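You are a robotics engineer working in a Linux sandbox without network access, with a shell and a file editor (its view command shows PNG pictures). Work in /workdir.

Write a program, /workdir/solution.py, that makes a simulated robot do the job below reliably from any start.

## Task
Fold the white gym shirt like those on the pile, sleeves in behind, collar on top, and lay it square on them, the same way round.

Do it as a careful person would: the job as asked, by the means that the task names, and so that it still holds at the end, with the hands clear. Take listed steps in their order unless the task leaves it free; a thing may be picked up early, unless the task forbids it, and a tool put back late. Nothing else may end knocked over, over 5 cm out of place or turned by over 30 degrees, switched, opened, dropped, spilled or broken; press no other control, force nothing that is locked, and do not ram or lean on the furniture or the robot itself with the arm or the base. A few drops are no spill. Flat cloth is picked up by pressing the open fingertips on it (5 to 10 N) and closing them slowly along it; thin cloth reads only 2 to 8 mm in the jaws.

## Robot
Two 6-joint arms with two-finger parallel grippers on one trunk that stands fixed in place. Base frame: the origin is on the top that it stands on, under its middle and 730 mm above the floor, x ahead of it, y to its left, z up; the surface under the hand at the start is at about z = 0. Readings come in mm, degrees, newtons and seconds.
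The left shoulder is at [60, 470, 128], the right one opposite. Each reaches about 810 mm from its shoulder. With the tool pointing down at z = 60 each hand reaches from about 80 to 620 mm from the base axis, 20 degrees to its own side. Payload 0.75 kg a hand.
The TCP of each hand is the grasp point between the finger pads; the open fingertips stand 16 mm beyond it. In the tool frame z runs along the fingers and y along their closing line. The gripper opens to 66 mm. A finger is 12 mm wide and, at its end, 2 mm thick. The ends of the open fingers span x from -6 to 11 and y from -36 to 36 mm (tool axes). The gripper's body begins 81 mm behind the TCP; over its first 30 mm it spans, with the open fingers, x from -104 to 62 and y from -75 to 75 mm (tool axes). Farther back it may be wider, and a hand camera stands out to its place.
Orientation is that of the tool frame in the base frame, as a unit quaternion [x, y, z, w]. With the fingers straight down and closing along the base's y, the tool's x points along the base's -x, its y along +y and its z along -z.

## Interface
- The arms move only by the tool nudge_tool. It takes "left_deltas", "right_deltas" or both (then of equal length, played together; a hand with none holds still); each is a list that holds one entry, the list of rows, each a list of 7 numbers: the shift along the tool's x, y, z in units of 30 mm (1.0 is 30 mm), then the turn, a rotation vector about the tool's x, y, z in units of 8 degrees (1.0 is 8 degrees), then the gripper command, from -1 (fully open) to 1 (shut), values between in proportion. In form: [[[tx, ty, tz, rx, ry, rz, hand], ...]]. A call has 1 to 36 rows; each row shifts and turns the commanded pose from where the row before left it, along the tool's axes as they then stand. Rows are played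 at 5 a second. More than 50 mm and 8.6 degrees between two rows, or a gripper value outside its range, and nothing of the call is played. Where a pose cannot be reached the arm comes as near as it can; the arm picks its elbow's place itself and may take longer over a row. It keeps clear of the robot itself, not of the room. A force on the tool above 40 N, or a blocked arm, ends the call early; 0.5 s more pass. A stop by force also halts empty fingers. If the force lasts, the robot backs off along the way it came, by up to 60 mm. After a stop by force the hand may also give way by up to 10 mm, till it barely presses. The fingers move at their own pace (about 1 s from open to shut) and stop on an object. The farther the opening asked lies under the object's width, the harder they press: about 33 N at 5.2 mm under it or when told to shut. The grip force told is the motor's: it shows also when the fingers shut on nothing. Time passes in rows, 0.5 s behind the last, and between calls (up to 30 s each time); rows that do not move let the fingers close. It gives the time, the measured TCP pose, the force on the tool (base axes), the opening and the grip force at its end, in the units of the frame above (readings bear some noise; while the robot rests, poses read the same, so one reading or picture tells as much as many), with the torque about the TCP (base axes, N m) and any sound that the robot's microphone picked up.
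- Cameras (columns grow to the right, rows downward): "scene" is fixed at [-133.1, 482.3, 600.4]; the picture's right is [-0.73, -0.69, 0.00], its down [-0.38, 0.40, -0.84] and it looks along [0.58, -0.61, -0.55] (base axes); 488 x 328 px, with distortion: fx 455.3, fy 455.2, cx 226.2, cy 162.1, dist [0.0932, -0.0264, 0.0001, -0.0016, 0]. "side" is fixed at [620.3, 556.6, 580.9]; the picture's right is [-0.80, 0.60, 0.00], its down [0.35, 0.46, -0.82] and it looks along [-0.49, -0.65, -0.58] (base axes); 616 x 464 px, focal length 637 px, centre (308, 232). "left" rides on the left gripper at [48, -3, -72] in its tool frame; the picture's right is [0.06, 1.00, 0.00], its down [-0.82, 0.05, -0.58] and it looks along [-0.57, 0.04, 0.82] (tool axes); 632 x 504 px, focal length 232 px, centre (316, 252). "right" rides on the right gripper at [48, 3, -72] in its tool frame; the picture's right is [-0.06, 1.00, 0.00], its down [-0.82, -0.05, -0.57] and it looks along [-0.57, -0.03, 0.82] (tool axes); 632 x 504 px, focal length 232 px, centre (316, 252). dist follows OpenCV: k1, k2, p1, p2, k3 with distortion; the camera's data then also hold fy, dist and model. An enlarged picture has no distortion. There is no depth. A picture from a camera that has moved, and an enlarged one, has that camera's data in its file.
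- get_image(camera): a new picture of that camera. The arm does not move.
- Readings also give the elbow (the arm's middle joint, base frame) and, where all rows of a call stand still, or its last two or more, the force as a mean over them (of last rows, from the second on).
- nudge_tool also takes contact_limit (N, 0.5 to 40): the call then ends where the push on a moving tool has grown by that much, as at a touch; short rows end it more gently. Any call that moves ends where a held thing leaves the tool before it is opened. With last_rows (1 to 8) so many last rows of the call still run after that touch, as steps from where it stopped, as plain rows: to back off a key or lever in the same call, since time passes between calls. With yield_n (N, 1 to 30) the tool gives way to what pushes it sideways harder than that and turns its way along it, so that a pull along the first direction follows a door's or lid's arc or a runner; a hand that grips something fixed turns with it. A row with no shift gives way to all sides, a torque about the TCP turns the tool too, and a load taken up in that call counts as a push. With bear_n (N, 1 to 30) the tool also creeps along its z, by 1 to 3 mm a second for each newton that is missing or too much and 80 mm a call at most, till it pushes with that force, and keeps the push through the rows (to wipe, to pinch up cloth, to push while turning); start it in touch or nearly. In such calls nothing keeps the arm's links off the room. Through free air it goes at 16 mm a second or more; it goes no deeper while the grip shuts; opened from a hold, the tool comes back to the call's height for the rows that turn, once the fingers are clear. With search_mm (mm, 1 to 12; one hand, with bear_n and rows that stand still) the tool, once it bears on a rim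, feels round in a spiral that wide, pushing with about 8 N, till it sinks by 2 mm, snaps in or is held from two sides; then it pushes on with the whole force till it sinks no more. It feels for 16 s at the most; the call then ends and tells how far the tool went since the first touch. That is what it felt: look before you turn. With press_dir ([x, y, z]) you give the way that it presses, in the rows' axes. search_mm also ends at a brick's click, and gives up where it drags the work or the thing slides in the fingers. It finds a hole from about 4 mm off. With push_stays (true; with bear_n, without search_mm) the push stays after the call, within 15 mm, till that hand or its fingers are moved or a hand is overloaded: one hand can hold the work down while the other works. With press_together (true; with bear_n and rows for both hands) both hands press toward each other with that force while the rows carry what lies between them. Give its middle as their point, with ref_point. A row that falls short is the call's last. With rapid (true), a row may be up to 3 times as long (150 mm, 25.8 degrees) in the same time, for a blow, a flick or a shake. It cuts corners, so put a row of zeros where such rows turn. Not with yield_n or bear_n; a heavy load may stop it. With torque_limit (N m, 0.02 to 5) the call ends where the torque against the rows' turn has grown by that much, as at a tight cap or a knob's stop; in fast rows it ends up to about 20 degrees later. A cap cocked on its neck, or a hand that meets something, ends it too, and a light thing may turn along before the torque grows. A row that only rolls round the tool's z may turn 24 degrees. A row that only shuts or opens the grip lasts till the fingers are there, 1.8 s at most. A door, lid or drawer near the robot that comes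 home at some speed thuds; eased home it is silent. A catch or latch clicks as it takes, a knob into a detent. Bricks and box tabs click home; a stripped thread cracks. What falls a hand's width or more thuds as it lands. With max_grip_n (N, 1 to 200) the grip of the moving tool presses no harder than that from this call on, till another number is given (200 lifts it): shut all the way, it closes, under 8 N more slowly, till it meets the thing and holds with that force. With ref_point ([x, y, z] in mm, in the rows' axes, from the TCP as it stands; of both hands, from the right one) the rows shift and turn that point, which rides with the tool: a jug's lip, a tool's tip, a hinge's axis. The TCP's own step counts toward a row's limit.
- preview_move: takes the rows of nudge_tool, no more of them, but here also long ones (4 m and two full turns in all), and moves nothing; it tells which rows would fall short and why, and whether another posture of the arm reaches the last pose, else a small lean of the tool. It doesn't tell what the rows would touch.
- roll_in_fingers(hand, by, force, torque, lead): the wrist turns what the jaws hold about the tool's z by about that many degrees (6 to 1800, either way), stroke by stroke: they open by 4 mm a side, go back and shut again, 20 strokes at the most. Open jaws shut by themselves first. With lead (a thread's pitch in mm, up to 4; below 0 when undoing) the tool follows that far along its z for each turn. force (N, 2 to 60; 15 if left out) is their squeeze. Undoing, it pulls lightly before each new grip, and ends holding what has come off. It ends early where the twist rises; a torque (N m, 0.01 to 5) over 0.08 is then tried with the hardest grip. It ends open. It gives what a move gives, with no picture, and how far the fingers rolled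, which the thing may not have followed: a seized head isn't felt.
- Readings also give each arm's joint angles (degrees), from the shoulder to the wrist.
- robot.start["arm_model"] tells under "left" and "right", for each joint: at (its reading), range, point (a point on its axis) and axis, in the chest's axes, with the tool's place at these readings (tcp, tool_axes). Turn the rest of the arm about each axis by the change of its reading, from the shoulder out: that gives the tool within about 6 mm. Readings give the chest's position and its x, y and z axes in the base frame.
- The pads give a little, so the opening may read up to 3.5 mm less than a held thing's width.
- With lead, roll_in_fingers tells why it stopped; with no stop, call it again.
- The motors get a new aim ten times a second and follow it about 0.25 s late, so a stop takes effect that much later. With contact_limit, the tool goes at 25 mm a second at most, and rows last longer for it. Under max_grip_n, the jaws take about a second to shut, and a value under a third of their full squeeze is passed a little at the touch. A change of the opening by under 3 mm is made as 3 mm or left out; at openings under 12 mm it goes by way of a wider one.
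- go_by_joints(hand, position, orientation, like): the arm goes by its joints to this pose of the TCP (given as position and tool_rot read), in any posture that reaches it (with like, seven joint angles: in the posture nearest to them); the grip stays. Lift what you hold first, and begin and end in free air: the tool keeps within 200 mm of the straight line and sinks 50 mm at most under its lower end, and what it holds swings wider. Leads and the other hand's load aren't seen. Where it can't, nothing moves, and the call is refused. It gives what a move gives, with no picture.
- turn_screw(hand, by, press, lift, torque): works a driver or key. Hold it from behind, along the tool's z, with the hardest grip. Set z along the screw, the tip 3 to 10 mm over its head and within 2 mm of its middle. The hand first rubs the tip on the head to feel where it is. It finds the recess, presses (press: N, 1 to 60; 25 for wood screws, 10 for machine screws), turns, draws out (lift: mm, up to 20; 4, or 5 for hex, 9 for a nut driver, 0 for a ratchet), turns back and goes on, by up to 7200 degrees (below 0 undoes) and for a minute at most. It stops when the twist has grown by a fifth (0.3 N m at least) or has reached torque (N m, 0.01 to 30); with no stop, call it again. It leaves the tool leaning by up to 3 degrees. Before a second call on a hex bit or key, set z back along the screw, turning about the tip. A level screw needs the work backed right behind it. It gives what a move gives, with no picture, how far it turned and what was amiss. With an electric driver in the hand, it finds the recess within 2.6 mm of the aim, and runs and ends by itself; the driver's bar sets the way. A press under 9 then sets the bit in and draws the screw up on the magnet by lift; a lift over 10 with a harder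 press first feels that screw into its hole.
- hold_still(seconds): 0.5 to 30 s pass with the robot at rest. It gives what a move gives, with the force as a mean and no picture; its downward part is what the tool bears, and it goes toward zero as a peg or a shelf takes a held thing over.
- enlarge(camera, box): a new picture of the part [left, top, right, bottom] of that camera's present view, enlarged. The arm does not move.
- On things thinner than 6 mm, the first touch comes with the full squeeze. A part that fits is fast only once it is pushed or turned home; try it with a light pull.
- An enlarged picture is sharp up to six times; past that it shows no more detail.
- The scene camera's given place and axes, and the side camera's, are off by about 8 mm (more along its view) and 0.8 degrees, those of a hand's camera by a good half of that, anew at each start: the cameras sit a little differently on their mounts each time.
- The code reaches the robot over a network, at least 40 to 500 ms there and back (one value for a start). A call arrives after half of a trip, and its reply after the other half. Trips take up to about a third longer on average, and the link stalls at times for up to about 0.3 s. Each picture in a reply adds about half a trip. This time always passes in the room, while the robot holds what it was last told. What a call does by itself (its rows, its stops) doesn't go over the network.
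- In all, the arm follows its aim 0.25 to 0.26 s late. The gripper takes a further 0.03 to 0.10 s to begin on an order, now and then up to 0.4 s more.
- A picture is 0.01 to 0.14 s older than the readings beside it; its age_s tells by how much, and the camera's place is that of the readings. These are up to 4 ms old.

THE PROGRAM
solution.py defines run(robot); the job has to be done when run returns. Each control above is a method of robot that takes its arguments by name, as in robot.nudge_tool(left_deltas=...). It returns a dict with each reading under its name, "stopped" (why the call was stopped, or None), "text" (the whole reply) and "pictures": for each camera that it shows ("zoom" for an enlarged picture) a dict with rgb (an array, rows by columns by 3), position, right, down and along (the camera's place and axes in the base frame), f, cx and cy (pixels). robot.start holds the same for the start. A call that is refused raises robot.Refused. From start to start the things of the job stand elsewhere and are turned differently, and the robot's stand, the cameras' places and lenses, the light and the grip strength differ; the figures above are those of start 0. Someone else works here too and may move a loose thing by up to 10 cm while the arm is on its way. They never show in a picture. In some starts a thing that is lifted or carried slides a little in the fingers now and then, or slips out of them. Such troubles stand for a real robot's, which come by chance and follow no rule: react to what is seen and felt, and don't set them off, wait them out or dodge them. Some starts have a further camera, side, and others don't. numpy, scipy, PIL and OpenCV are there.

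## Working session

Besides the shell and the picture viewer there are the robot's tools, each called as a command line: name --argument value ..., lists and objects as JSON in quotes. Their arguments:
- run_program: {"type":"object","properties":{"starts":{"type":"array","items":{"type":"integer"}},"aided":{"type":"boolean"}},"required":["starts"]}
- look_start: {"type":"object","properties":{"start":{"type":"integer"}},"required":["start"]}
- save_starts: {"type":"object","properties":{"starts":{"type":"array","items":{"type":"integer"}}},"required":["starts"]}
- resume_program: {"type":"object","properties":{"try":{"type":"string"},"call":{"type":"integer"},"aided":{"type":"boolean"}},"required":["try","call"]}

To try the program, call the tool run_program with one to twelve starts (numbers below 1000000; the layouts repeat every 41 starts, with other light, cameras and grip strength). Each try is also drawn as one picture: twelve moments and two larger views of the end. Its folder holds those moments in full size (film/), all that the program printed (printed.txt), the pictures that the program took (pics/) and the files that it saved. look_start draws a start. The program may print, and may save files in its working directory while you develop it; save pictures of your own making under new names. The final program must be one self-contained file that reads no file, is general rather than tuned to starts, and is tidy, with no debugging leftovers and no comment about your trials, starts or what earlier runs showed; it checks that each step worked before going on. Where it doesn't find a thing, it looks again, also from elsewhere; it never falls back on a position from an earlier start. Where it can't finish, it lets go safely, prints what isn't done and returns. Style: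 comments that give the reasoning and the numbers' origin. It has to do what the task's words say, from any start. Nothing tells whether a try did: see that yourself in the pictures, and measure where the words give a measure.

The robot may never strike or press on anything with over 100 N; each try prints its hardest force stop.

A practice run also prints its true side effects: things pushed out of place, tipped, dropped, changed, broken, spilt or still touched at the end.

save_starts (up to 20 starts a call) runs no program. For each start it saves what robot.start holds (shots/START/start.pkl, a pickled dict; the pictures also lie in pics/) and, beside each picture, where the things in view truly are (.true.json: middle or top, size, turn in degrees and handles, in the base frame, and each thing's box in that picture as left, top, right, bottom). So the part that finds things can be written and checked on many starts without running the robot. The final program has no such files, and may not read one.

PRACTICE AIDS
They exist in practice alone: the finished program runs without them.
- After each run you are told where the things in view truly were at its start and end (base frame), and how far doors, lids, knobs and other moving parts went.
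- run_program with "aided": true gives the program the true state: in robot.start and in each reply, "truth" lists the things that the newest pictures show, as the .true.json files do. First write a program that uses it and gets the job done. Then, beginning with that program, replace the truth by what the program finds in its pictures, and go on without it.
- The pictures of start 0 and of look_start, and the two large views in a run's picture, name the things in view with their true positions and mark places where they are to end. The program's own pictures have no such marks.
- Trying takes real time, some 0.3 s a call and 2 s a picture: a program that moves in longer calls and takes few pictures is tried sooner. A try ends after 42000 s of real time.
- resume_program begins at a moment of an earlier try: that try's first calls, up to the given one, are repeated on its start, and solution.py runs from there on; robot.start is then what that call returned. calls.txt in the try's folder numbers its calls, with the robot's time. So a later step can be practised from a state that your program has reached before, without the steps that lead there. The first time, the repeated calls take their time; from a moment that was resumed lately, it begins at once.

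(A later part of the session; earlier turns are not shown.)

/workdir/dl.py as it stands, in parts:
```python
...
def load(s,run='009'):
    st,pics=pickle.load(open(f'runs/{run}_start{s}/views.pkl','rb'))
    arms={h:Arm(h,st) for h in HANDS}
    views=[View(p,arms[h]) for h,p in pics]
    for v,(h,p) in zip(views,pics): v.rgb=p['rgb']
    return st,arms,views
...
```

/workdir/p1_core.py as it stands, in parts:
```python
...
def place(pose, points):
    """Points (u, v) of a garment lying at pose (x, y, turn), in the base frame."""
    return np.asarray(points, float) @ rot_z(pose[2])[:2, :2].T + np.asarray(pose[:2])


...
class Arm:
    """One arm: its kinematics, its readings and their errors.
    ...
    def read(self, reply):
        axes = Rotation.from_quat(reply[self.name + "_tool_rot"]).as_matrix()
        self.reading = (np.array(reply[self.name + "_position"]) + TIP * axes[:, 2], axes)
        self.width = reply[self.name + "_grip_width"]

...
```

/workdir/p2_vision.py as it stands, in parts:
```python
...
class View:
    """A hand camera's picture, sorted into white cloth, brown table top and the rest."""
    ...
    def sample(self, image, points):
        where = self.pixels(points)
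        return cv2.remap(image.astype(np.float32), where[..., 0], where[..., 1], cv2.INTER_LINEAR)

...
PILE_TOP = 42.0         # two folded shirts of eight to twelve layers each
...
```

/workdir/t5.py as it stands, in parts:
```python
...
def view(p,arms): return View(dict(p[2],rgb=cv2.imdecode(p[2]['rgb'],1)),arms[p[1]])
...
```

```bash
cd /workdir && cat runs/060_start15469/printed.txt; ls runs/060_start15469 runs/060_start15469/pics | head -80; cat p2_vision.py
```

```text
runs/060_start15469:
calls.txt
film
film.png
log.txt
pics
printed.txt
solution.py
views.pkl

runs/060_start15469/pics:
000_left.json
000_left.png
000_right.json
000_right.png
000_scene.json
000_scene.png
000_side.json
000_side.png
002_left.json
002_left.png
003_right.json
003_right.png
006_left.json
006_left.png
007_right.json
007_right.png
010_left.json
010_left.png
011_right.json
011_right.png
013_left.json
013_left.png
014_right.json
014_right.png
017_left.json
017_left.png
018_right.json
018_right.png
020_left.json
020_left.png
021_right.json
021_right.png
024_left.json
024_left.png
025_right.json
025_right.png
031_left.json
031_left.png
032_right.json
032_right.png
035_left.json
035_left.png
036_right.json
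036_right.png
045_left.json
045_left.png
046_right.json
046_right.png
048_left.json
048_left.png
049_right.json
049_right.png
059_left.json
059_left.png
060_right.json
060_right.png
062_right.json
062_right.png
065_left.json
065_left.png
066_right.json
066_right.png
072_left.json
072_left.png
073_right.json
073_right.png
076_right.json
076_right.png
077_left.json

# ---------------------------------------------------------------- pictures

# The plan view covers all that the arms can reach: x0, y0, cell size, cells along x and y.
PLAN_X, PLAN_Y, CELL, PLAN_SHAPE = -60.0, -720.0, 4.0, (225, 360)
PLAN_POINTS = np.stack(np.meshgrid(PLAN_X + CELL * np.arange(PLAN_SHAPE[0]),
                                   PLAN_Y + CELL * np.arange(PLAN_SHAPE[1]), indexing="ij"), -1)
CLOTH_Z = 2.0       # half the thickness of a shirt lying flat


def cell_of(points):
    index = np.round((np.asarray(points)[..., :2] - (PLAN_X, PLAN_Y)) / CELL).astype(int)
    return np.clip(index[..., 0], 0, PLAN_SHAPE[0] - 1), np.clip(index[..., 1], 0, PLAN_SHAPE[1] - 1)


def plan_mask(polygon):
    mask = np.zeros(PLAN_SHAPE, np.uint8)
    corners = (polygon - (PLAN_X, PLAN_Y))[:, ::-1] / CELL
    return cv2.fillPoly(mask, [np.round(corners * 16).astype(np.int32)], 1, shift=4) > 0


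class View:
    """A hand camera's picture, sorted into white cloth, brown table top and the rest."""

    def __init__(self, picture, arm):
        self.arm = arm
        self.f, self.centre = picture["f"], np.array([picture["cx"], picture["cy"]])
        axes = np.c_[picture["right"], picture["down"], picture["along"]] @ arm.mount[1].T
        axes = Rotation.from_matrix(axes).as_matrix()
        self.angles = arm.angles(picture["position"] - axes @ arm.mount[0], axes)
        self._sort(picture["rgb"].astype(np.float32))

    def camera(self, errors=None):
        errors = self.arm.errors if errors is None else errors
        return self.arm.camera(self.arm.links(self.angles + errors[:6])[2], errors)

    def pixels(self, points):
        """Columns and rows of base frame points; far off the picture for those behind it."""
        position, axes = self.camera()
        local = (points - position) @ axes
        return np.where(local[..., 2:] > 1, self.f * local[..., :2] / np.maximum(local[..., 2:], 1)
                        + self.centre - 0.5, -1e4).astype(np.float32)

    def sample(self, image, points):
        where = self.pixels(points)
        return cv2.remap(image.astype(np.float32), where[..., 0], where[..., 1], cv2.INTER_LINEAR)

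    def plan(self, image, z):
        """An image of this view as it falls on the level z."""
        return self.sample(image, np.dstack([PLAN_POINTS, np.full(PLAN_SHAPE, z)]))

    def shows(self, points, z):
        """Which points on the level z are in the picture, not hidden and near enough to be sharp."""
        points = np.c_[points, np.full(len(points), z)]
        near = np.linalg.norm(points - self.camera()[0], axis=1) < 2.5 * self.f
        return near & (self.sample(self.clear, points[None])[0] > 0.9)

    def _sort(self, rgb):
        # Exposure and colour cast differ, so all is judged against the cloth's own white: the
        # brightest part of what lies well within the arms' reach, which leaves out walls and floor.
        smooth = cv2.GaussianBlur(rgb, (0, 0), 1.0) + 3.0
        reach = at_height((0, 0), 0) + np.dstack([PLAN_POINTS[35:165:2, 65:295:2], np.zeros((65, 115))])
        seen = self.sample(smooth, reach).reshape(-1, 3)
        seen = seen[seen[:, 0] > 0]
        if len(seen) < 50:
            seen = smooth.reshape(-1, 3)
        least = seen.min(1)
        white = np.median(seen[least >= 0.8 * np.percentile(least, 99)], axis=0)
        self.light = smooth[..., 2] / white[2]
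        warmth = smooth[..., 0] / white[0] / self.light
        # Against that white the wood has 1.5 to 2 times as much red as blue, the black robot and
        # shaded cloth about as much; the robot stays under a third of the brightness.
        self.cloth = (self.light > 0.45) & (warmth > 0.8) & (warmth < 1.2)
        self.table = ndimage.binary_opening((warmth > 1.27) & (self.light < 0.5)
                                            & (smooth[..., 0] > 0.13 * white[0]), np.ones((3, 3)))
        self.clear = ndimage.binary_erosion(ndimage.binary_closing(self.cloth | self.table, iterations=3),
                                            iterations=7)
        # Glare turns the wood grey or white but never blue or green: that is some other thing.
        green = smooth[..., 1] / white[1] / (self.light * (1 + warmth) / 2)
        self.thing = ndimage.binary_opening(((warmth < 0.75) | (np.abs(green - 1) > 0.3))
                                            & (smooth / white > 0.2).any(2), np.ones((3, 3)))
        self._trace(cv2.GaussianBlur(rgb[..., 2], (0, 0), 0.7))

    def _trace(self, blue):
        """Finds, to a part of a pixel, the edges where cloth ends on bare table."""
        mask = self.cloth.astype(np.uint8)
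        outlines = cv2.findContours(mask, cv2.RETR_EXTERNAL, cv2.CHAIN_APPROX_NONE)[0]
        points = np.vstack([np.zeros((0, 2), int)] + [c[::3, 0] for c in outlines if len(c) > 40])
        slope = np.gradient(cv2.GaussianBlur(mask.astype(np.float32), (0, 0), 2.0))
        out = -np.c_[slope[1][points[:, 1], points[:, 0]], slope[0][points[:, 1], points[:, 0]]]
        out /= np.linalg.norm(out, axis=1, keepdims=True) + 1e-9

        def across(image, offsets):
            where = points[:, None] + offsets[None, :, None] * out[:, None]
            return ndimage.map_coordinates(image, [where[..., 1], where[..., 0]], order=1)

        offsets = np.arange(-3.0, 4.1, 0.5)
        profile = across(blue, offsets)
        low, high = profile[:, -3:].mean(1, keepdims=True), profile[:, :3].mean(1, keepdims=True)
        edge = offsets[0] - 0.25 + 0.5 * np.clip((profile - low) / np.maximum(high - low, 1), 0, 1).sum(1)
        good = (across(self.table.astype(np.float32), np.array([4.0, 6.0])).min(1) > 0.5) & (high > 1.5 * low)[:, 0]
        pixels = (points + edge[:, None] * out)[good] + 0.5
        self.rays = np.c_[(pixels - self.centre) / self.f, np.ones(len(pixels))]
        self.outward = np.c_[out[good] / self.f, np.zeros(len(pixels))]

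    def edge_points(self, z, errors=None, rays=None):
        """The edges as they fall on the level z, and the mm that a pixel spans there."""
        position, axes = self.camera(errors)
        way = (self.rays if rays is None else rays) @ axes.T
        depth = (z - position[2]) / np.minimum(way[:, 2], -0.05)
        return position[:2] + way[:, :2] * depth[:, None], depth * np.linalg.norm(way, axis=1) / self.f


def votes(views, z):
    """Per cell of the plan, how many views show cloth and how many bare table on the level z."""
    return (sum(view.plan(view.cloth, z) for view in views), sum(view.plan(view.table, z) for view in views))


def search(views, polygon, z, turns, near=None, radius=0.0, without=None):
    """The pose at which an outline best covers cloth with bare table round it, and that share."""
    cloth, table = votes(views, z)
    evidence = ((cloth - table) / np.maximum(cloth + table, 1)).astype(np.float32)
    if without is not None:
        evidence[without] = 0
    evidence = cv2.resize(evidence, None, fx=0.5, fy=0.5, interpolation=cv2.INTER_AREA)
    middle = (polygon.min(0) + polygon.max(0)) / 2
    half = int(np.linalg.norm(polygon - middle, axis=1).max() / (2 * CELL)) + 5
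    padded = cv2.copyMakeBorder(evidence, half, half, half, half, cv2.BORDER_CONSTANT)
    where = PLAN_POINTS[:2 * evidence.shape[0]:2, :2 * evidence.shape[1]:2] + CELL / 2
    best = (-np.inf, None)
    for turn in turns:
        inside = np.zeros((2 * half + 1,) * 2, np.uint8)
        corners = place((0, 0, turn), polygon - middle)[:, ::-1] / (2 * CELL) + half
        cv2.fillPoly(inside, [np.round(corners).astype(np.int32)], 1)
        pattern = 2.0 * inside - cv2.dilate(inside, np.ones((9, 9), np.uint8))
        score = cv2.matchTemplate(padded, pattern.astype(np.float32), cv2.TM_CCORR) / np.abs(pattern).sum()
        if near is not None:
            score[np.linalg.norm(where - near, axis=2) > radius] = -np.inf
        peak = np.unravel_index(score.argmax(), score.shape)
        if score[peak] > best[0]:
            best = (float(score[peak]), np.array([*place((*where[peak], turn), -middle), turn]))
    return best[1], best[0]


def fit_outline(views, outline, guess, spread, z, gates, bulge=0.0, about=None, calibrate=False):
    """Least squares of the edges in the views against outline(values), a polygon on the level z.

    The values are held to their guess by spread; bulge is the radius of the edges' rounding. With
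    about (a point and a radius), only the edges there count. With calibrate, the errors of the arms are found
    too. Returns the values and the share of the outline in view that edges bear out."""
    arms = list(dict.fromkeys(view.arm for view in views)) if calibrate else []
    size = len(guess)
    x = np.concatenate([guess] + [arm.errors for arm in arms]).astype(float)
    centre = np.r_[guess, np.zeros(12 * len(arms))]
    spread = np.concatenate([spread] + [ARM_SPREAD] * len(arms))

    def errors(x, view):
        return x[size + 12 * arms.index(view.arm):][:12] if arms else None

    def counted(points):
        return True if about is None else np.linalg.norm(points - about[0], axis=1) < about[1]

    def sides(x):
        corners = outline(x[:size])
        run = np.roll(corners, -1, axis=0) - corners
        length = np.maximum(np.linalg.norm(run, axis=1), 1e-6)
        area = np.sum(corners[:, 0] * run[:, 1] - corners[:, 1] * run[:, 0])
        return corners, run, length, np.sign(area) * run[:, ::-1] * (1, -1) / length[:, None]

    for gate in gates:
        corners, run, length, normal = sides(x)
        matched = []
        for view in views:
            points, scale = view.edge_points(z, errors(x, view))
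            out = view.edge_points(z, errors(x, view), view.rays + view.outward)[0] - points
            off = points[:, None] - corners
            off -= np.clip((off * run).sum(2) / length ** 2, 0, 1)[..., None] * run
            # An edge only matches a side that faces the same way.
            distance = np.linalg.norm(off, axis=2) + 1e3 * ((out @ normal.T <= 0) | (length < 1))
            keep = (distance.min(1) < 2 * gate) & (scale < 6) & counted(points)
            side = distance.argmin(1)[keep]
            # A slanting line of sight grazes a rounded edge and meets its middle level farther out.
            position = view.camera(errors(x, view))[0]
            slant = ((points[keep] - position[:2]) * normal[side]).sum(1) / (position[2] - z)
            matched.append((view, view.rays[keep], side, scale[keep], bulge * (np.hypot(1, slant) - 1)))
        side, scale, graze = (np.concatenate([m[k] for m in matched]) for k in (2, 3, 4))

        def edges(x):
            return np.vstack([view.edge_points(z, errors(x, view), rays)[0] for view, rays, *_ in matched])

        def misfit(x, points):
            corners, _, _, normal = sides(x)
            return ((points - corners[side]) * normal[side]).sum(1) - graze

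        points = edges(x)
        miss = misfit(x, points)
        slope = np.column_stack([(misfit(x + d, points if k < size else edges(x + d)) - miss) / 0.01
                                 for k, d in enumerate(0.01 * np.eye(len(x)))])
        # Neighbouring edge points share their errors, so each counts as good to 2 px and 2 mm only.
        weight = np.clip(1 - (miss / (2 * gate)) ** 2, 0, 1) ** 2 / (4 * scale ** 2 + 4)
        x = x - np.linalg.solve(slope.T @ (weight[:, None] * slope) + np.diag(spread ** -2.0),
                                slope.T @ (weight * miss) + (x - centre) / spread ** 2)
    for k, arm in enumerate(arms):
        arm.errors = x[size + 12 * k:][:12]
    points = edges(x)
    rim = along_outline(outline(x[:size]), 10.0)
    shown = (sum(view.shows(rim, z) for view in views) > 0) & counted(rim)
    if not len(points) or shown.sum() < 5:
        return x[:size], 0.0
    return x[:size], float(np.mean(np.linalg.norm(rim[shown, None] - points, axis=2).min(1) < 1.5 * gates[-1]))


# How far the joints' zeros (degrees) and the camera's mount (mm, degrees) may be off: the wrist
# carries the 2 to 6 degrees that the robot's description gives, the large joints its few mm.
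ARM_SPREAD = np.array([0.9, 0.5, 0.5, 2.2, 1.6, 1.9, 4.0, 4.0, 4.0, 0.4, 0.4, 0.4])

# The left half of a child's T-shirt, as a first guess that the pictures correct.
HEM, ARMPIT, CUFF_LOW, CUFF_HIGH, SHOULDER, NECK, COLLAR_TIP, NAPE_SIDE, NAPE = range(9)
T_SHIRT = np.array([(0, 166), (262, 166), (247, 204), (341, 263), (400, 162),
                    (438, 68), (451, 53), (438, 29), (435, 0)], float)


def mirrored(half):
    return np.vstack([half, half[-2::-1] * (1, -1)])


def survey_shirt(views):
    """Finds the open shirt's pose and outline, and the errors of both arms along with them."""
    pose, cover = search(views, mirrored(T_SHIRT), CLOTH_Z, np.arange(-180, 180, 8))
    if cover < 0.3:
        return None
    # First the shirt keeps its shape while the cameras come into line; then its corners go free,
    # but for the hem's u and the nape's v, which define its frame.
    pose, _ = fit_outline(views, lambda p: place(p, mirrored(T_SHIRT)), pose, np.array([200.0, 200, 60]),
                          CLOTH_Z, (45, 35, 25, 15, 8), calibrate=True)
    spread = np.full(T_SHIRT.size, 6.0)
    spread[[0, -1]] = 1e-3
    values, borne = fit_outline(views, lambda p: place(p[:3], mirrored(p[3:].reshape(-1, 2))),
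                                np.r_[pose, T_SHIRT.ravel()], np.r_[200, 200, 60, spread],
                                CLOTH_Z, (8, 5, 4, 3), calibrate=True)
    return (values[:3], values[3:].reshape(-1, 2)) if borne > 0.6 else None


def folded_outline(half, sides=(None, None), end=(0.0, 0.0)):
    """What is left of the shirt's outline after folding.

    sides holds, for its left and right, None or the fold's distances from the middle at hem and
    shoulder; end holds the u at which each side begins."""
    parts = []
    for side, first in zip(sides, end):
        if side is None:
            parts.append(half)
            continue
        last = np.interp(side[1], half[[NECK, SHOULDER], 1], half[[NECK, SHOULDER], 0])
        parts.append(np.vstack([(first, np.interp(first, (0, last), side)), (last, side[1]), half[NECK:]]))
    return np.vstack([parts[0], parts[1][-2::-1] * (1, -1)])


def pile_outline(half, length, width):
    """A shirt folded to this size, about its middle."""
    top = half[COLLAR_TIP, 0]
    return folded_outline(half, [(width / 2,) * 2] * 2, (top - length,) * 2) - (top - length / 2, 0)


PILE_TOP = 42.0         # two folded shirts of eight to twelve layers each
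PILE_RIM = 34.0         # the rounded rim of the upper one, which makes the pile's outline


def find_pile(views, half, near, radius, size=None, without=None):
    """The pose (middle, turn toward the collar) and the size of the pile's top shirt, or None.

    near is where to look; once the size is known, it is the pose that the pile had last."""
    # Unless it is known, a shirt folded in half and to a little over half its width is looked for.
    guess = (half[COLLAR_TIP, 0] / 2, 1.1 * half[HEM, 1]) if size is None else size
    pose, cover = search(views, pile_outline(half, *guess), PILE_RIM, np.arange(0, 180, 6), near[:2], radius, without)
    if cover < 0.3:
        return None
    # The neck's ribbing and opening make the collar's end darker by a tenth or more; the last pose counts
    # half as much. Only cloth is compared, for a finger in front of an end is darker still.
    patch = np.stack(np.meshgrid(np.linspace(0.25, 0.37, 6) * guess[0], np.linspace(-30, 30, 12)), -1)
    darker = 0.0 if size is None else 0.05 * heading(pose[2]) @ heading(near[2])
    for view in views:
        ends = [np.dstack([place(pose, way * patch), np.full(patch.shape[:2], PILE_TOP)]) for way in (1, -1)]
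        inner = ndimage.binary_erosion(view.cloth, iterations=2)
        lights = [view.sample(view.light, end)[view.sample(inner, end) > 0.99] for end in ends]
        if min(map(len, lights)) > patch[..., 0].size / 2:
            darker += np.median(lights[1]) - np.median(lights[0])
            print('   darker %.3f' % (np.median(lights[1]) - np.median(lights[0])), pose[2])  # DEV
    pose[2] = wrap(pose[2] + (0 if darker > 0 else 180))
    give = 10.0 if size is None else 0.1
    values, borne = fit_outline(views, lambda p: place(p, pile_outline(half, *p[3:])), np.r_[pose, guess],
                                np.array([50, 50, 20, give, give]), PILE_RIM, (16, 10, 6, 5))
    return (values[:3], values[3:]) if borne > 0.4 else None


def top_shift(view_before, pose_before, view, pose, free_to):
    """How far the pile lies short of pose, toward its folded end, by the print and the edges on its top.

    The brightness along it, up to u = free_to, is compared with that in an earlier view."""
    u, shifts = np.arange(-190.0, 100.0), np.arange(-6, 70)
    strip = np.stack(np.meshgrid(u, np.arange(-40, 11, 2.0)), -1)     # the part that no finger hides
    lights = [w.sample(w.light, np.dstack([place(p, strip), np.full(strip.shape[:2], PILE_TOP)]))
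              for w, p in ((view_before, pose_before), (view, pose))]
    seen = ndimage.binary_erosion((lights[1].min(0) > 0) & (u < free_to), iterations=6)
    before, now = (ndimage.gaussian_filter1d(light.mean(0), 2.5, order=1) for light in lights)
    moved = np.array([np.roll(before, -shift)[seen] for shift in shifts])
    match = moved @ now[seen] / (np.linalg.norm(moved, axis=1) * np.linalg.norm(now[seen]) + 1e-9)
    return float(shifts[match.argmax()]) if match.max() > 0.7 else 0.0


def likeness(model, other):
    """How alike, up to 1, the fine dark marks on two folded shirts' chests are; each is (view, pose, height).

    The other may lie up to 30 mm and 12 degrees off its pose."""
    def marks(view, pose, z, more):
        patch = np.stack(np.meshgrid(np.arange(-55 - more, 25 + more, 2.0), np.arange(-54 - more, 54 + more, 2.0)), -1)
        light = view.sample(view.light, np.dstack([place(pose, patch), np.full(patch.shape[:2], z)]))
        return ndimage.gaussian_filter(1 - light / (ndimage.grey_closing(light, 5) + 1e-6), 1.5)

    view, pose, z = other
    return max(cv2.matchTemplate(marks(view, pose + (0, 0, turn), z, 30), marks(*model, 0), cv2.TM_CCOEFF_NORMED).max()
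               for turn in range(-12, 13, 4))


class Table:
    """Where the table's top is free, and how high all else has to be passed."""

    # The post at the origin and the arms' feet, with their radii as the pictures show them.
    POST, FOOT = 55.0, 110.0
    THING = 80.0        # pictures from above give no heights: other things count as high as a basket
    TALL = 600.0        # the post, and the wall that the table's far edge stands against
    DROP = 1.0          # past its other edges a hand may go, but no cloth

    def __init__(self, views, shoulders):
        wood = votes(views, 0.0)[1] > 0.5
        labels, count = ndimage.label(ndimage.binary_opening(wood, np.ones((5, 5))))
        largest = labels == 1 + np.argmax(np.bincount(labels.ravel(), minlength=count + 2)[1:])
        corners = np.vstack([PLAN_POINTS[largest]] + [(PLAN_X, s[1]) for s in shoulders])
        self.top = plan_mask(cv2.convexHull(corners.astype(np.float32))[:, 0])
        self.fixed = np.where(self.top, 0.0, self.DROP)
        self.far = corners[:, 0].max()
        self.fixed[~self.top & (PLAN_POINTS[..., 0] > self.far - 60)] = self.TALL
        self.fixed[ndimage.binary_opening((sum(view.plan(view.thing, 0.0) for view in views) > 0.5) & ~wood,
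                                          np.ones((3, 3)))] = self.THING
        self.fixed[np.linalg.norm(PLAN_POINTS, axis=2) < self.POST] = self.TALL
        for shoulder in shoulders:
            self.fixed[np.linalg.norm(PLAN_POINTS - shoulder[:2], axis=2) < self.FOOT] = self.THING
        self.set_pile(None)

    def set_pile(self, polygon):
        self.height = self.fixed if polygon is None else np.where(plan_mask(polygon), PILE_TOP, self.fixed)
        free = self.height == 0
        self.distance = CELL * (ndimage.distance_transform_edt(free) - ndimage.distance_transform_edt(~free))
        self.height = ndimage.maximum_filter(self.height, 7)

    def room(self, points):
        """Distance to the nearest obstacle; below 0 inside one."""
        return self.distance[cell_of(points)]

    def headroom(self, tip, axes):
        """How far the gripper's body stays over the table and what stands on it."""
        body = tip + BODY @ axes.T
        return (body[:, 2] - self.height[cell_of(body)]).min()
```

```bash
cd /workdir && cat > t30.py <<'EOF'
# t30.py RUNS : pull statistics: beside, trails, final print pose (turn, shift)
import sys,pickle,re,glob
exec(''.join(open(f).read() for f in ('p1_core.py','p2_vision.py')))
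def marks(view, pose, z, more):
    patch = np.stack(np.meshgrid(np.arange(-55 - more, 25 + more, 1.0), np.arange(-54 - more, 54 + more, 1.0)), -1)
    light = view.sample(view.light, np.dstack([place(pose, patch), np.full(patch.shape[:2], z)]))
    return ndimage.gaussian_filter(1 - light / (ndimage.grey_closing(light, 10) + 1e-6), 2.5)
out=[]
for d in sorted(sum((glob.glob(f'runs/{r}_*') for r in sys.argv[1].split('+')),[])):
    try: st,err,pics=pickle.load(open(f'{d}/views.pkl','rb'))
    except Exception: continue
    L=open(f'{d}/log.txt').read().split('\n')
    arm=Arm('right',st); arm.errors=err['right']; last=None; n0=None; bes=None; tr=[]; oh={}; nf=None; pk=None; npin=0;pose=None
    for l in L:
        m=re.match(r'\s+#(\d+) pic right',l)
        if m: last=int(m.group(1))
        if l.startswith('pile '): n0=last
        if l.startswith('beside'): bes=[float(x) for x in re.findall(r'-?\d+\.?\d*',l)]
        if l.startswith('   trail'): tr.append([float(x) for x in l.split()[1:]])
        if l.startswith('overhang'):
            v=[float(x) for x in re.findall(r'-?\d+\.?\d*',l)]; oh[int(v[0])]=v[2:]; nf=last
    if bes is None or nf is None: continue
    P={q[0]:q for q in pics if q[1]=='right'}
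    def V(n): p=P[n][2]; return View(dict(p,rgb=cv2.imdecode(p['rgb'],1)),arm)
    J=P[nf][3]; pile=J['pile']; pile0=P[min(k for k in P if k>n0)][3]['pile']
    mod=marks(V(n0),pile0,PILE_TOP,0); vf=V(nf); best=(-1,)
    for turn in range(-16,17,1):
        r=cv2.matchTemplate(marks(vf,pile+(0,0,turn),PILE_TOP+22,30),mod,cv2.TM_CCOEFF_NORMED)
        if r.max()>best[0]: i=np.unravel_index(r.argmax(),r.shape); best=(r.max(),turn,i[1]-30,i[0]-30)
    s=int(d.split('start')[1])
    row=dict(run=d[5:8],s=s,lay=s%41,bes=bes,tr=tr,fin=best,oh=oh,pk=J['package'],pile=pile,sides=J['sides'])
    out.append(row)
    print(d[5:8],'%6d'%s,'L%2d'%(s%41),'pile %4.0f %4.0f %3.0f'%tuple(pile),'bes %4.0f %4.0f %4.1f'%tuple(bes),'pk %3.0f %3.0f'%tuple(J['package']),'tr',' '.join('%3.0f/%3.0f'%tuple(t[:2]) for t in tr).ljust(24),'fin %.2f turn %3d du %3d dv %3d'%best,'oh',[round(oh[k][-1]) if k in oh and oh[k] else None for k in range(4)],flush=True)
pickle.dump(out,open('t30.pkl','wb'))
EOF
python3 t30.py 047+054+056+057+058+059+060
```

```text
047 349936 L 1 pile  386 -408  15 bes    8   -6  3.9 pk 214 194 tr -10/  3 -12/  2          fin 0.62 turn   2 du  13 dv  -1 oh [9, 16, -4, -2]
047 465544 L30 pile  341 -441 -22 bes   16  -11 -1.9 pk 219 196 tr  -8/ -4  -4/ -4          fin 0.73 turn  -4 du   7 dv   5 oh [3, 16, 2, 2]
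047 476792 L 3 pile  319 -445  -9 bes   14   -4 -1.1 pk 218 197 tr   0/  4   2/  4          fin 0.63 turn  -4 du   9 dv  -7 oh [2, 6, 8, 13]
047 523431 L25 pile  325 -419 -19 bes   11   -4 -1.7 pk 216 194 tr  -5/ -3  -3/ -1          fin 0.66 turn  -9 du  11 dv  -1 oh [6, 7, 1, 16]
047 531311 L33 pile  287 -298   8 bes    7   -1  4.0 pk 218 193 tr  -4/ -4  -1/ -4          fin 0.69 turn  -6 du  12 dv  -5 oh [2, 8, 3, 15]
047 582045 L 9 pile  373 -294  -7 bes    8    2  3.4 pk 222 186 tr  -1/  1  -1/ -0          fin 0.73 turn  -1 du  22 dv  -7 oh [11, 9, -4, 4]
047 613582 L17 pile  141 -258  -9 bes    0    0 -2.8 pk 220 198 tr  11/  5   4/  3          fin 0.60 turn  -4 du   4 dv   4 oh [-1, 8, 5, 12]
047 692555 L24 pile  434 -311 -13 bes    6   -0  0.9 pk 218 187 tr  -8/  1  -5/  1          fin 0.59 turn  -6 du  11 dv -14 oh [3, 3, -4, 10]
047 747893 L12 pile  267 -234   8 bes    1   -3  3.9 pk 218 195 tr -21/ -5 -17/ -6          fin 0.74 turn  -7 du  11 dv  -3 oh [4, 12, 7, 17]
047 770944 L21 pile  301 -243 -11 bes    5   -4 -0.3 pk 214 197 tr -14/ -7  -9/-11          fin 0.68 turn  -7 du  14 dv -11 oh [6, 17, 1, 14]
047 831077 L 7 pile  301 -320 -26 bes    6   -9 -2.7 pk 222 191 tr -20/ -8 -10/ -7          fin 0.72 turn  -6 du  10 dv  -7 oh [5, 7, 2, 7]
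047  88074 L 6 pile  377 -408  15 bes    9   -5  3.5 pk 226 205 tr -22/ -5 -16/ -8          fin 0.71 turn  -4 du  14 dv  -5 oh [10, 14, 1, 4]
054 188796 L32 pile  173 -193 -30 bes    2    1 -1.7 pk 222 215 tr  21/  8  17/  7          fin 0.63 turn  -4 du   9 dv  -2 oh [3, 18, 8, 9]
054 298336 L20 pile  280 -378  10 bes    4   -7  2.2 pk 218 192 tr   0/  4  -4/  2          fin 0.73 turn  -2 du  13 dv   2 oh [10, 12, -5, 7]
054 404376 L34 pile  212 -168  21 bes    4    2  1.7 pk 219 202 tr  20/  7  12/  8          fin 0.66 turn  -5 du   3 dv  -3 oh [4, 10, 9, 20]
054 447529 L14 pile  244 -241  22 bes    3    3  3.0 pk 212 192 tr -10/  4 -11/  4          fin 0.68 turn  -3 du  13 dv   4 oh [8, 10, -2, 9]
054 515160 L36 pile  214 -237  27 bes    3    4  1.7 pk 221 197 tr  19/  5   6/  3          fin 0.64 turn  -6 du  14 dv  -2 oh [11, 3, 7, 16]
054 517430 L10 pile  245 -239 -19 bes    5   -7 -2.9 pk 218 196 tr  -9/ -1  -6/  1          fin 0.63 turn  -4 du   6 dv   0 oh [5, 10, 1, 8]
054 603935 L 5 pile  331 -375  -7 bes    8   -9 -3.7 pk 214 195 tr   4/  7   2/  7          fin 0.64 turn  -5 du  13 dv  -4 oh [9, 6, -4, 17]
054 653028 L21 pile  303 -244 -11 bes    7   -4 -1.9 pk 222 196 tr -18/ -4 -14/ -3          fin 0.74 turn  -3 du  12 dv  -2 oh [10, 13, 4, 2]
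054 659094 L19 pile  212 -262 -14 bes    4   -3 -2.0 pk 216 195 tr   1/  5  -1/  5          fin 0.66 turn  -5 du   6 dv  -2 oh [7, 9, 1, 14]
054 751172 L11 pile  182 -245  -4 bes    3   -4  0.7 pk 226 211 tr  -4/  0   2/  1          fin 0.71 turn  -1 du  15 dv  -1 oh [14, 18, 3, 7]
054 779808 L29 pile  400 -395  26 bes   10   -3  2.2 pk 217 189 tr   4/  4  -0/  0          fin 0.36 turn   1 du   8 dv -13 oh [15, -4, -4, 8]
056 188796 L32 pile  173 -192 -31 bes    6   -1  0.2 pk 229 197 tr  15/  9  14/  8          fin 0.66 turn  -4 du   7 dv   6 oh [4, 10, 12, 8]
056 298336 L20 pile  281 -377  10 bes    5   -6  4.3 pk 216 186 tr -24/ -7 -18/-10          fin 0.72 turn  -6 du  11 dv  -9 oh [4, 5, -2, 11]
056 404376 L34 pile  213 -168  21 bes    8    4 -6.0 pk 222 184 tr  13/  4  12/  6          fin 0.63 turn  -5 du  13 dv   5 oh [7, 5, 6, 2]
056 447529 L14 pile  245 -241  22 bes   -0    1  2.1 pk 221 193 tr -13/ -2 -10/ -3          fin 0.69 turn  -9 du   7 dv  -8 oh [3, 6, 9, 12]
056 593820 L17 pile  142 -259  -9 bes    1   -5 -1.9 pk 225 193 tr -18/ -2 -10/ -5          fin 0.73 turn  -5 du  11 dv   0 oh [3, 13, 9, 6]
056 603935 L 5 pile  331 -375  -7 bes    4   -5 -3.0 pk 217 188 tr -25/ -9 -18/-11          fin 0.72 turn  -6 du  14 dv  -7 oh [5, 1, 5, 12]
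056 653028 L21 pile  302 -244 -11 bes    8    0 -2.0 pk 227 191 tr   5/  1   5/  2          fin 0.72 turn  -4 du  13 dv   3 oh [11, 8, 7, 5]
056 747893 L12 pile  267 -234   8 bes   -2    1  4.0 pk 218 193 tr   1/  3  -2/  2          fin 0.73 turn  -3 du  15 dv   1 oh [7, 14, 6, 10]
056 751172 L11 pile  182 -246  -5 bes    6   -4 -2.5 pk 224 193 tr   3/ -2   4/  0          fin 0.74 turn  -4 du  12 dv   9 oh [9, 14, 8, 1]
056 770944 L21 pile  301 -243 -11 bes    4   -6 -2.4 pk 225 193 tr  -8/ -1  -3/ -1          fin 0.75 turn  -2 du  14 dv   4 oh [11, 14, 6, 2]
056 779808 L29 pile  400 -395  26 bes    4   -6  1.9 pk 222 192 tr -22/ -3 -15/ -5          fin 0.62 turn  -3 du   7 dv  -2 oh [3, 14, 11, -2]
056  88074 L 6 pile  383 -409  15 bes   12   -3  5.3 pk 221 194 tr -22/ -7 -16/-11          fin 0.58 turn -11 du   3 dv  -4 oh [-4, 9, 8, 6]
057 109939 L18 pile  359 -357   2 bes    8   -5  4.3 pk 219 187 tr -18/  0 -15/ -5          fin 0.68 turn  -6 du  -2 dv  -5 oh [-2, 5, 10, 5]
057 259873 L15 pile  332 -288  16 bes    6   -2  3.2 pk 214 195 tr -19/  0 -13/ -3          fin 0.73 turn   1 du   4 dv   4 oh [-2, 12, 11, 3]
057 277802 L27 pile  315 -387   8 bes    5   -6  2.9 pk 222 196 tr  -4/  0  -5/ -1          fin 0.71 turn  -4 du  13 dv  -2 oh [9, 9, 13, 12]
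057 460192 L 8 pile  277 -315  16 bes    6   -3  3.1 pk 226 188 tr  -8/  4  -7/  3          fin 0.72 turn  -4 du  15 dv  -2 oh [10, 7, 12, 5]
057 475216 L26 pile  394 -357 -10 bes    9   -8 -0.9 pk 216 189 tr -13/ -1 -12/ -5          fin 0.73 turn  -3 du   4 dv   0 oh [0, 12, 11, 6]
057 704475 L13 pile  294 -392  -9 bes    9   -8 -2.3 pk 225 187 tr  -4/  0  -1/  1          fin 0.71 turn  -3 du  22 dv   3 oh [10, 10, 4, 7]
057 724657 L23 pile  317 -310 -29 bes    8   -7  0.4 pk 219 187 tr   2/  2  -2/  2          fin 0.66 turn  -7 du  -1 dv  -2 oh [-4, 4, 16, 12]
057 772977 L 4 pile  279 -286  -9 bes    4   -2 -1.5 pk 222 194 tr  -6/ -4  -4/ -4          fin 0.65 turn  -6 du   9 dv  -5 oh [4, 5, 8, 10]
057 776212 L 0 pile  328 -338  -3 bes    8  -11 -3.1 pk 224 190 tr  23/ 11  19/ 11          fin 0.72 turn  -1 du  12 dv   9 oh [7, 14, 6, 4]
057 877976 L 2 pile  215 -269  -3 bes    2   -6  0.6 pk 221 191 tr -21/ -6 -13/ -9          fin 0.68 turn  -6 du   6 dv  -5 oh [2, 9, 10, 9]
057 881229 L16 pile  282 -262  12 bes    3    3  4.3 pk 212 194 tr  -9/ -0  -9/ -1          fin 0.68 turn   0 du  10 dv  -4 oh [3, 8, 7, 4]
057 967540 L22 pile  315 -358   1 bes   10   -5  1.2 pk 225 198 tr -18/ -4 -14/ -3          fin 0.74 turn  -3 du  14 dv   0 oh [9, 10, 8, 7]
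058 130009 L39 pile  325 -318  -2 bes   14    4  3.6 pk 226 195 tr  13/  6   8/  5          fin 0.64 turn  -4 du  13 dv   4 oh [10, 9, 6, 10]
058 253345 L 6 pile  375 -409  13 bes   13   -4  3.0 pk 226 197 tr -10/  2  -8/  0          fin 0.71 turn  -1 du  15 dv   6 oh [10, 16, 11, 0]
058 382445 L38 pile  296 -298  -6 bes    5   -7 -2.0 pk 215 194 tr  -1/ -3   1/ -2          fin 0.69 turn  -3 du   7 dv   1 oh [4, 10, 7, 2]
058 431781 L10 pile  247 -238 -19 bes    6   -4 -1.2 pk 221 191 tr -18/ -2 -18/ -2          fin 0.61 turn  -7 du  10 dv  -6 oh [4, 10, 6, 8]
058 498424 L28 pile  216 -249  13 bes    1    0  3.4 pk 215 192 tr   8/  3   2/  3          fin 0.65 turn  -4 du   7 dv  -1 oh [6, 13, 2, 3]
058 635766 L20 pile  280 -377  10 bes    2   -7  2.7 pk 217 191 tr  -4/  2  -4/  1          fin 0.70 turn  -3 du  11 dv  -2 oh [5, 7, -3, 10]
058 651240 L37 pile  195 -239  -9 bes    6   -0 -2.3 pk 215 195 tr   4/  2  -3/  1          fin 0.75 turn  -7 du   4 dv  -2 oh [1, 14, 10, 10]
058 675148 L 1 pile  381 -411  15 bes    6   -3  2.8 pk 220 192 tr -19/  1 -14/  0          fin 0.65 turn  -2 du  11 dv  -3 oh [6, 11, 8, 5]
058 814130 L34 pile  213 -169  21 bes    9    9 -2.2 pk 215 188 tr   4/ -2   7/  2          fin 0.74 turn  -6 du   6 dv  -2 oh [-1, 6, 10, 5]
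058 862265 L35 pile  389 -348   7 bes    5   -6  3.1 pk 217 188 tr  -9/ -1  -8/ -2          fin 0.69 turn  -7 du   5 dv  -4 oh [-1, 2, 14, 15]
058  86952 L32 pile  174 -201 -29 bes    6   -0 -0.1 pk 221 196 tr  -1/  0  -0/ -0          fin 0.70 turn  -3 du   1 dv   1 oh [-6, 15, 11, 2]
058 962998 L31 pile  402 -266 -18 bes    6   -1  1.9 pk 222 189 tr  -6/  0  -7/ -0          fin 0.67 turn  -4 du   2 dv  -5 oh [-3, 5, 9, 11]
059 130233 L17 pile  141 -259  -9 bes    2    4  1.7 pk 214 190 tr -17/ -5  -7/-10          fin 0.73 turn  -6 du  -2 dv  -4 oh [-10, 5, 10, 14]
059 177714 L20 pile  280 -377  11 bes    6   -8  1.5 pk 220 189 tr  -9/  1  -7/  1          fin 0.75 turn  -1 du  12 dv   3 oh [5, 12, 5, 0]
059 259764 L29 pile  399 -394  26 bes    9   -4  2.0 pk 220 195 tr  -6/ -1  -4/ -2          fin 0.75 turn  -6 du   8 dv  -2 oh [1, 8, 14, 4]
059 319012 L32 pile  177 -201 -29 bes    4    0  0.0 pk 219 194 tr  -0/ -2  -7/ -0          fin 0.72 turn  -9 du   1 dv  -7 oh [-8, 5, 22, 13]
059 325321 L27 pile  314 -388   8 bes    4   -4  3.7 pk 213 190 tr -21/ -5 -17/ -9          fin 0.76 turn  -6 du   7 dv  -9 oh [4, 2, 11, 13]
059 377157 L39 pile  325 -320  -2 bes    6   -5 -0.4 pk 231 192 tr  -5/ -0  -3/ -0          fin 0.71 turn  -3 du  11 dv  -1 oh [10, 7, 15, 7]
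059 455135 L35 pile  390 -348   7 bes    5   -9  5.5 pk 215 182 tr -27/ -2 -21/ -7          fin 0.71 turn  -3 du   1 dv  -6 oh [-3, 5, 11, 5]
059 493139 L32 pile  175 -199 -29 bes    8    3  0.8 pk 220 194 tr  -0/  4  -4/  6          fin 0.68 turn  -7 du   1 dv  -1 oh [-2, 7, 9, 13]
059 572196 L 0 pile  329 -339  -3 bes    7   -6  0.2 pk 213 186 tr  -3/  8  -8/  3          fin 0.74 turn  -6 du   6 dv  -4 oh [-2, 7, 5, 6]
059 654230 L34 pile  213 -169  21 bes    1    4  2.6 pk 222 198 tr   2/  1  -3/ -1          fin 0.76 turn -10 du  10 dv -11 oh [0, 3, 9, 18]
059 776584 L 3 pile  321 -445  -9 bes    9   -6 -1.8 pk 223 190 tr -21/ -3 -16/ -9          fin 0.72 turn  -8 du  13 dv -13 oh [4, 4, 7, 15]
060  15469 L12 pile  268 -235   8 bes    0   -2  4.8 pk 208 194 tr -23/-13 -14/-16          fin 0.69 turn -14 du   8 dv -12 oh [4, 6, 7, 34]
060 236909 L11 pile  183 -245  -5 bes    1    1 -1.6 pk 219 186 tr -10/ -3  -9/ -4          fin 0.70 turn  -9 du   8 dv  -6 oh [1, 2, 7, 9]
060 448873 L 5 pile  331 -374  -7 bes    5  -10 -3.1 pk 224 190 tr -15/ -2 -15/ -4          fin 0.76 turn  -6 du  16 dv  -2 oh [9, 6, 8, 5]
060 478572 L20 pile  279 -377  10 bes    7   -6  1.9 pk 217 194 tr   8/  4   5/  4          fin 0.71 turn  -5 du   8 dv   0 oh [1, 12, 2, 6]
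060 607727 L25 pile  323 -418 -19 bes   10  -13 -2.1 pk 217 186 tr -29/ -9 -22/-10          fin 0.76 turn  -7 du  10 dv  -7 oh [2, 5, 13, 11]
060 712847 L21 pile  300 -245 -11 bes    2   -2 -0.6 pk 224 190 tr -23/ -7 -12/ -7          fin 0.76 turn  -6 du   9 dv  -2 oh [5, 5, 10, 10]
060 743378 L 7 pile  299 -320 -26 bes   10   -6 -1.9 pk 219 192 tr  -5/ -2   0/ -1          fin 0.65 turn  -6 du   2 dv  -7 oh [-2, 7, 12, 10]
060 861850 L30 pile  341 -440 -22 bes   18   -6 -0.9 pk 215 191 tr -10/  0  -5/  1          fin 0.66 turn  -2 du   8 dv   3 oh [2, 11, 3, 5]
060 872781 L14 pile  245 -240  22 bes    5    3 -0.1 pk 211 189 tr  -6/  0  -5/ -0          fin 0.66 turn  -8 du   6 dv  -3 oh [2, 0, -1, 13]
060 895172 L19 pile  214 -263 -14 bes   10    2  1.5 pk 213 193 tr  10/  1   6/  1          fin 0.65 turn  -5 du   5 dv   6 oh [6, 13, -1, 3]
060 903049 L24 pile  435 -311 -13 bes    4   -4 -0.1 pk 213 190 tr  -3/ -0  -5/ -1          fin 0.66 turn  -7 du   5 dv  -2 oh [-4, 3, 6, 16]
060 974046 L 9 pile  372 -294  -7 bes    8    2  4.8 pk 219 189 tr   6/  3  -2/ -2          fin 0.59 turn  -7 du   6 dv  -3 oh [2, 10, 9, 4]
```

```bash
cd /workdir && grep -h '^R ' runs/039_*/log.txt runs/04[0-6]_*/log.txt runs/055_*/log.txt 2>/dev/null | grep -E 'beside' | head -30; cat > t31.py <<'EOF'
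# t31.py RUNS : print pose in the package (beside view) relative to its outline
import sys,pickle,re,glob
exec(''.join(open(f).read() for f in ('p1_core.py','p2_vision.py')))
def marks(view, pose, z, more):
    patch = np.stack(np.meshgrid(np.arange(-55 - more, 25 + more, 1.0), np.arange(-54 - more, 54 + more, 1.0)), -1)
    light = view.sample(view.light, np.dstack([place(pose, patch), np.full(patch.shape[:2], z)]))
    return ndimage.gaussian_filter(1 - light / (ndimage.grey_closing(light, 10) + 1e-6), 2.5)
out={}
for d in sorted(sum((glob.glob(f'runs/{r}_*') for r in sys.argv[1].split('+')),[])):
    try: st,err,pics=pickle.load(open(f'{d}/views.pkl','rb'))
    except Exception: continue
    L=open(f'{d}/log.txt').read().split('\n')
    arm=Arm('right',st); arm.errors=err['right']; last=None; n0=None; nm=None;bes=None
    for l in L:
        m=re.match(r'\s+#(\d+) pic right',l)
        if m: last=int(m.group(1))
        if l.startswith('pile '): n0=last
        if l.startswith('measure'): nm=last
        if l.startswith('beside'): bes=1
    if bes is None: continue
    P={q[0]:q for q in pics if q[1]=='right'}
    def V(n): p=P[n][2]; return View(dict(p,rgb=cv2.imdecode(p['rgb'],1)),arm)
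    J=P[min(k for k in P if k>n0)][3]
    mod=marks(V(n0),J['pile'],PILE_TOP,0); vf=V(nm); best=(-1,)
    for turn in range(-16,17,1):
        r=cv2.matchTemplate(marks(vf,J['pose']+(0,0,turn),22,30),mod,cv2.TM_CCOEFF_NORMED)
        if r.max()>best[0]: i=np.unravel_index(r.argmax(),r.shape); best=(r.max(),turn,i[1]-30,i[0]-30)
    s=int(d.split('start')[1]); out[d[5:8],s]=best
    print(d[5:8],'%6d'%s,'%.2f turn %3d du %3d dv %3d'%best,flush=True)
pickle.dump(out,open('t31.pkl','wb'))
EOF
python3 t31.py 056+057+058+059+060 | paste - - -
```

```text
R beside shirt c [241.   6.] 11.0 corners [[349, 104, 8], [140, 97, 23], [140, -88, 8], [359, -81, 12]] top 30.0 neck [361.  16.] 2.0
R beside pile 31.0 [-5.  1.] turn 0.6
R beside pile 10.0 [ 3. -9.] turn -1.4
R beside shirt c [247.   3.] 11.0 corners [[349, 108, 6], [140, 87, 12], [152, -98, 9], [369, -69, 10]] top 31.0 neck [362.  25.] 2.0
R beside pile 31.0 [-1.  2.] turn 0.4
R beside pile 10.0 [11. -2.] turn -2.6
R beside shirt c [251.   4.] 11.0 corners [[156, 97, 22], [148, -86, 10], [368, -87, 14], [361, 95, 4]] top 35.0 neck [370.  -3.] 2.0
R beside pile 31.0 [-1.  4.] turn 0.7
R beside pile 10.0 [10. -8.] turn -1.3
R beside shirt c [244.  -8.] 11.0 corners [[149, 88, 25], [141, -98, 14], [357, -98, 10], [354, 86, 5]] top 30.0 neck [361. -11.] 2.0
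R beside pile 31.0 [-7. -4.] turn 0.4
R beside pile 10.0 [  2. -10.] turn -2.6
R beside shirt c [239. -14.] 11.0 corners [[344, 84, 2], [137, 76, 19], [145, -106, 28], [350, -108, 14]] top 42.0 neck [356. -11.] 2.0
R beside pile 31.0 [-6. -3.] turn 0.4
R beside pile 10.0 [ 7. -6.] turn -2.6
R beside shirt c [242.   0.] 11.0 corners [[146, 97, 21], [140, -90, 13], [354, -90, 10], [340, 100, 1]] top 31.0 neck [352.  10.] 2.0
R beside pile 31.0 [-4. -2.] turn 0.3
R beside pile 10.0 [ 3. -8.] turn -1.7
R beside shirt c [239.  -5.] 12.0 corners [[329, 99, 5], [143, 78, 8], [154, -106, 21], [356, -87, 6]] top 40.0 neck [350.   6.] 3.0
R beside pile 31.0 [-6.  1.] turn 0.8
R beside pile 10.0 [ 8. -1.] turn -2.2
R beside shirt c [246.  19.] 11.0 corners [[328, 138, 11], [151, 115, 10], [152, -88, 6], [328, -103, 4]] top 34.0 neck [347.  56.] 3.0
R beside pile 31.0 [-0.  2.] turn 1.3
R beside pile 10.0 [11. -5.] turn -1.7
R beside shirt c [253.   8.] 10.0 corners [[329, 155, 2], [166, 145, 11], [163, -94, 22], [378, -73, 13]] top 33.0 neck [375.   9.] 2.0
R beside pile 31.0 [-0. -1.] turn 1.9
R beside pile 10.0 [  9. -11.] turn -1.1
R beside shirt c [249.  13.] 11.0 corners [[142, 91, 9], [159, -90, 9], [377, -64, 5], [345, 122, 8]] top 36.0 neck [369.  27.] 2.0
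R beside pile 31.0 [-2.  8.] turn 1.1
R beside pile 10.0 [ 9. -3.] turn -0.9
056 188796 0.64 turn  -2 du  18 dv   7	056 298336 0.62 turn   3 du  14 dv  -9	056 404376 0.63 turn  -4 du  17 dv   4
056 447529 0.72 turn  -5 du  17 dv  -3	056 593820 0.73 turn  -1 du  15 dv  -4	056 603935 0.65 turn  -6 du  18 dv  -5
056 653028 0.75 turn  -4 du  15 dv   3	056 747893 0.70 turn  -1 du  15 dv   2	056 751172 0.69 turn  -5 du  21 dv   5
056 770944 0.76 turn  -2 du  15 dv  -1	056 779808 0.65 turn   0 du  19 dv  -4	056  88074 0.57 turn   4 du  16 dv  -2
057 109939 0.65 turn  -7 du  13 dv  -1	057 259873 0.57 turn  -2 du  16 dv  -2	057 277802 0.69 turn   0 du  18 dv   0
057 460192 0.68 turn  -6 du  18 dv  -1	057 475216 0.67 turn  -9 du  13 dv  -3	057 704475 0.68 turn  -1 du  24 dv   1
057 724657 0.60 turn   3 du  16 dv   4	057 772977 0.69 turn  -4 du  16 dv   1	057 776212 0.71 turn   1 du  20 dv   7
057 877976 0.68 turn  -6 du  17 dv  -2	057 881229 0.54 turn  -1 du  17 dv  -9	057 967540 0.74 turn  -4 du  16 dv   0
058 130009 0.69 turn   6 du  19 dv   6	058 253345 0.62 turn  -2 du  21 dv   0	058 382445 0.67 turn  -3 du  14 dv  -3
058 431781 0.63 turn  -4 du  18 dv  -2	058 498424 0.72 turn   0 du  13 dv  -2	058 635766 0.67 turn  -5 du  12 dv  -3
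058 651240 0.55 turn  -3 du  13 dv  -2	058 675148 0.66 turn   2 du  19 dv  -3	058 814130 0.56 turn  -9 du  17 dv  -1
058 862265 0.69 turn   2 du  22 dv   1	058  86952 0.69 turn  -4 du  14 dv  -2	058 962998 0.73 turn  -5 du  12 dv  -3
059 130233 0.64 turn  -5 du  12 dv  -1	059 177714 0.65 turn  -6 du  19 dv  -3	059 259764 0.72 turn  -4 du  16 dv  -4
059 319012 0.73 turn  -5 du  17 dv  -3	059 325321 0.67 turn   0 du  15 dv  -7	059 377157 0.73 turn  -3 du  18 dv  -2
059 455135 0.66 turn  -4 du  18 dv  -7	059 478572 0.42 turn -10 du   2 dv  25	059 493139 0.74 turn  -4 du  11 dv   1
059 572196 0.67 turn   1 du  16 dv  -4	059 654230 0.71 turn  -3 du  16 dv   0	059 776584 0.68 turn  -3 du  20 dv -11
060  15469 0.67 turn  -4 du  10 dv  -3	060 236909 0.66 turn  -7 du  16 dv  -1	060 448873 0.67 turn  -5 du  20 dv  -4
060 478572 0.70 turn   0 du  15 dv   2	060 607727 0.68 turn  -2 du  19 dv  -4	060 712847 0.72 turn  -6 du  16 dv   1
060 743378 0.69 turn  -3 du  16 dv   0	060 861850 0.72 turn  -3 du  13 dv   0	060 872781 0.73 turn   2 du  14 dv  -1
060 895172 0.66 turn   1 du  18 dv   9	060 903049 0.60 turn  -1 du  14 dv   0	060 974046 0.62 turn  -7 du  15 dv  -1
```

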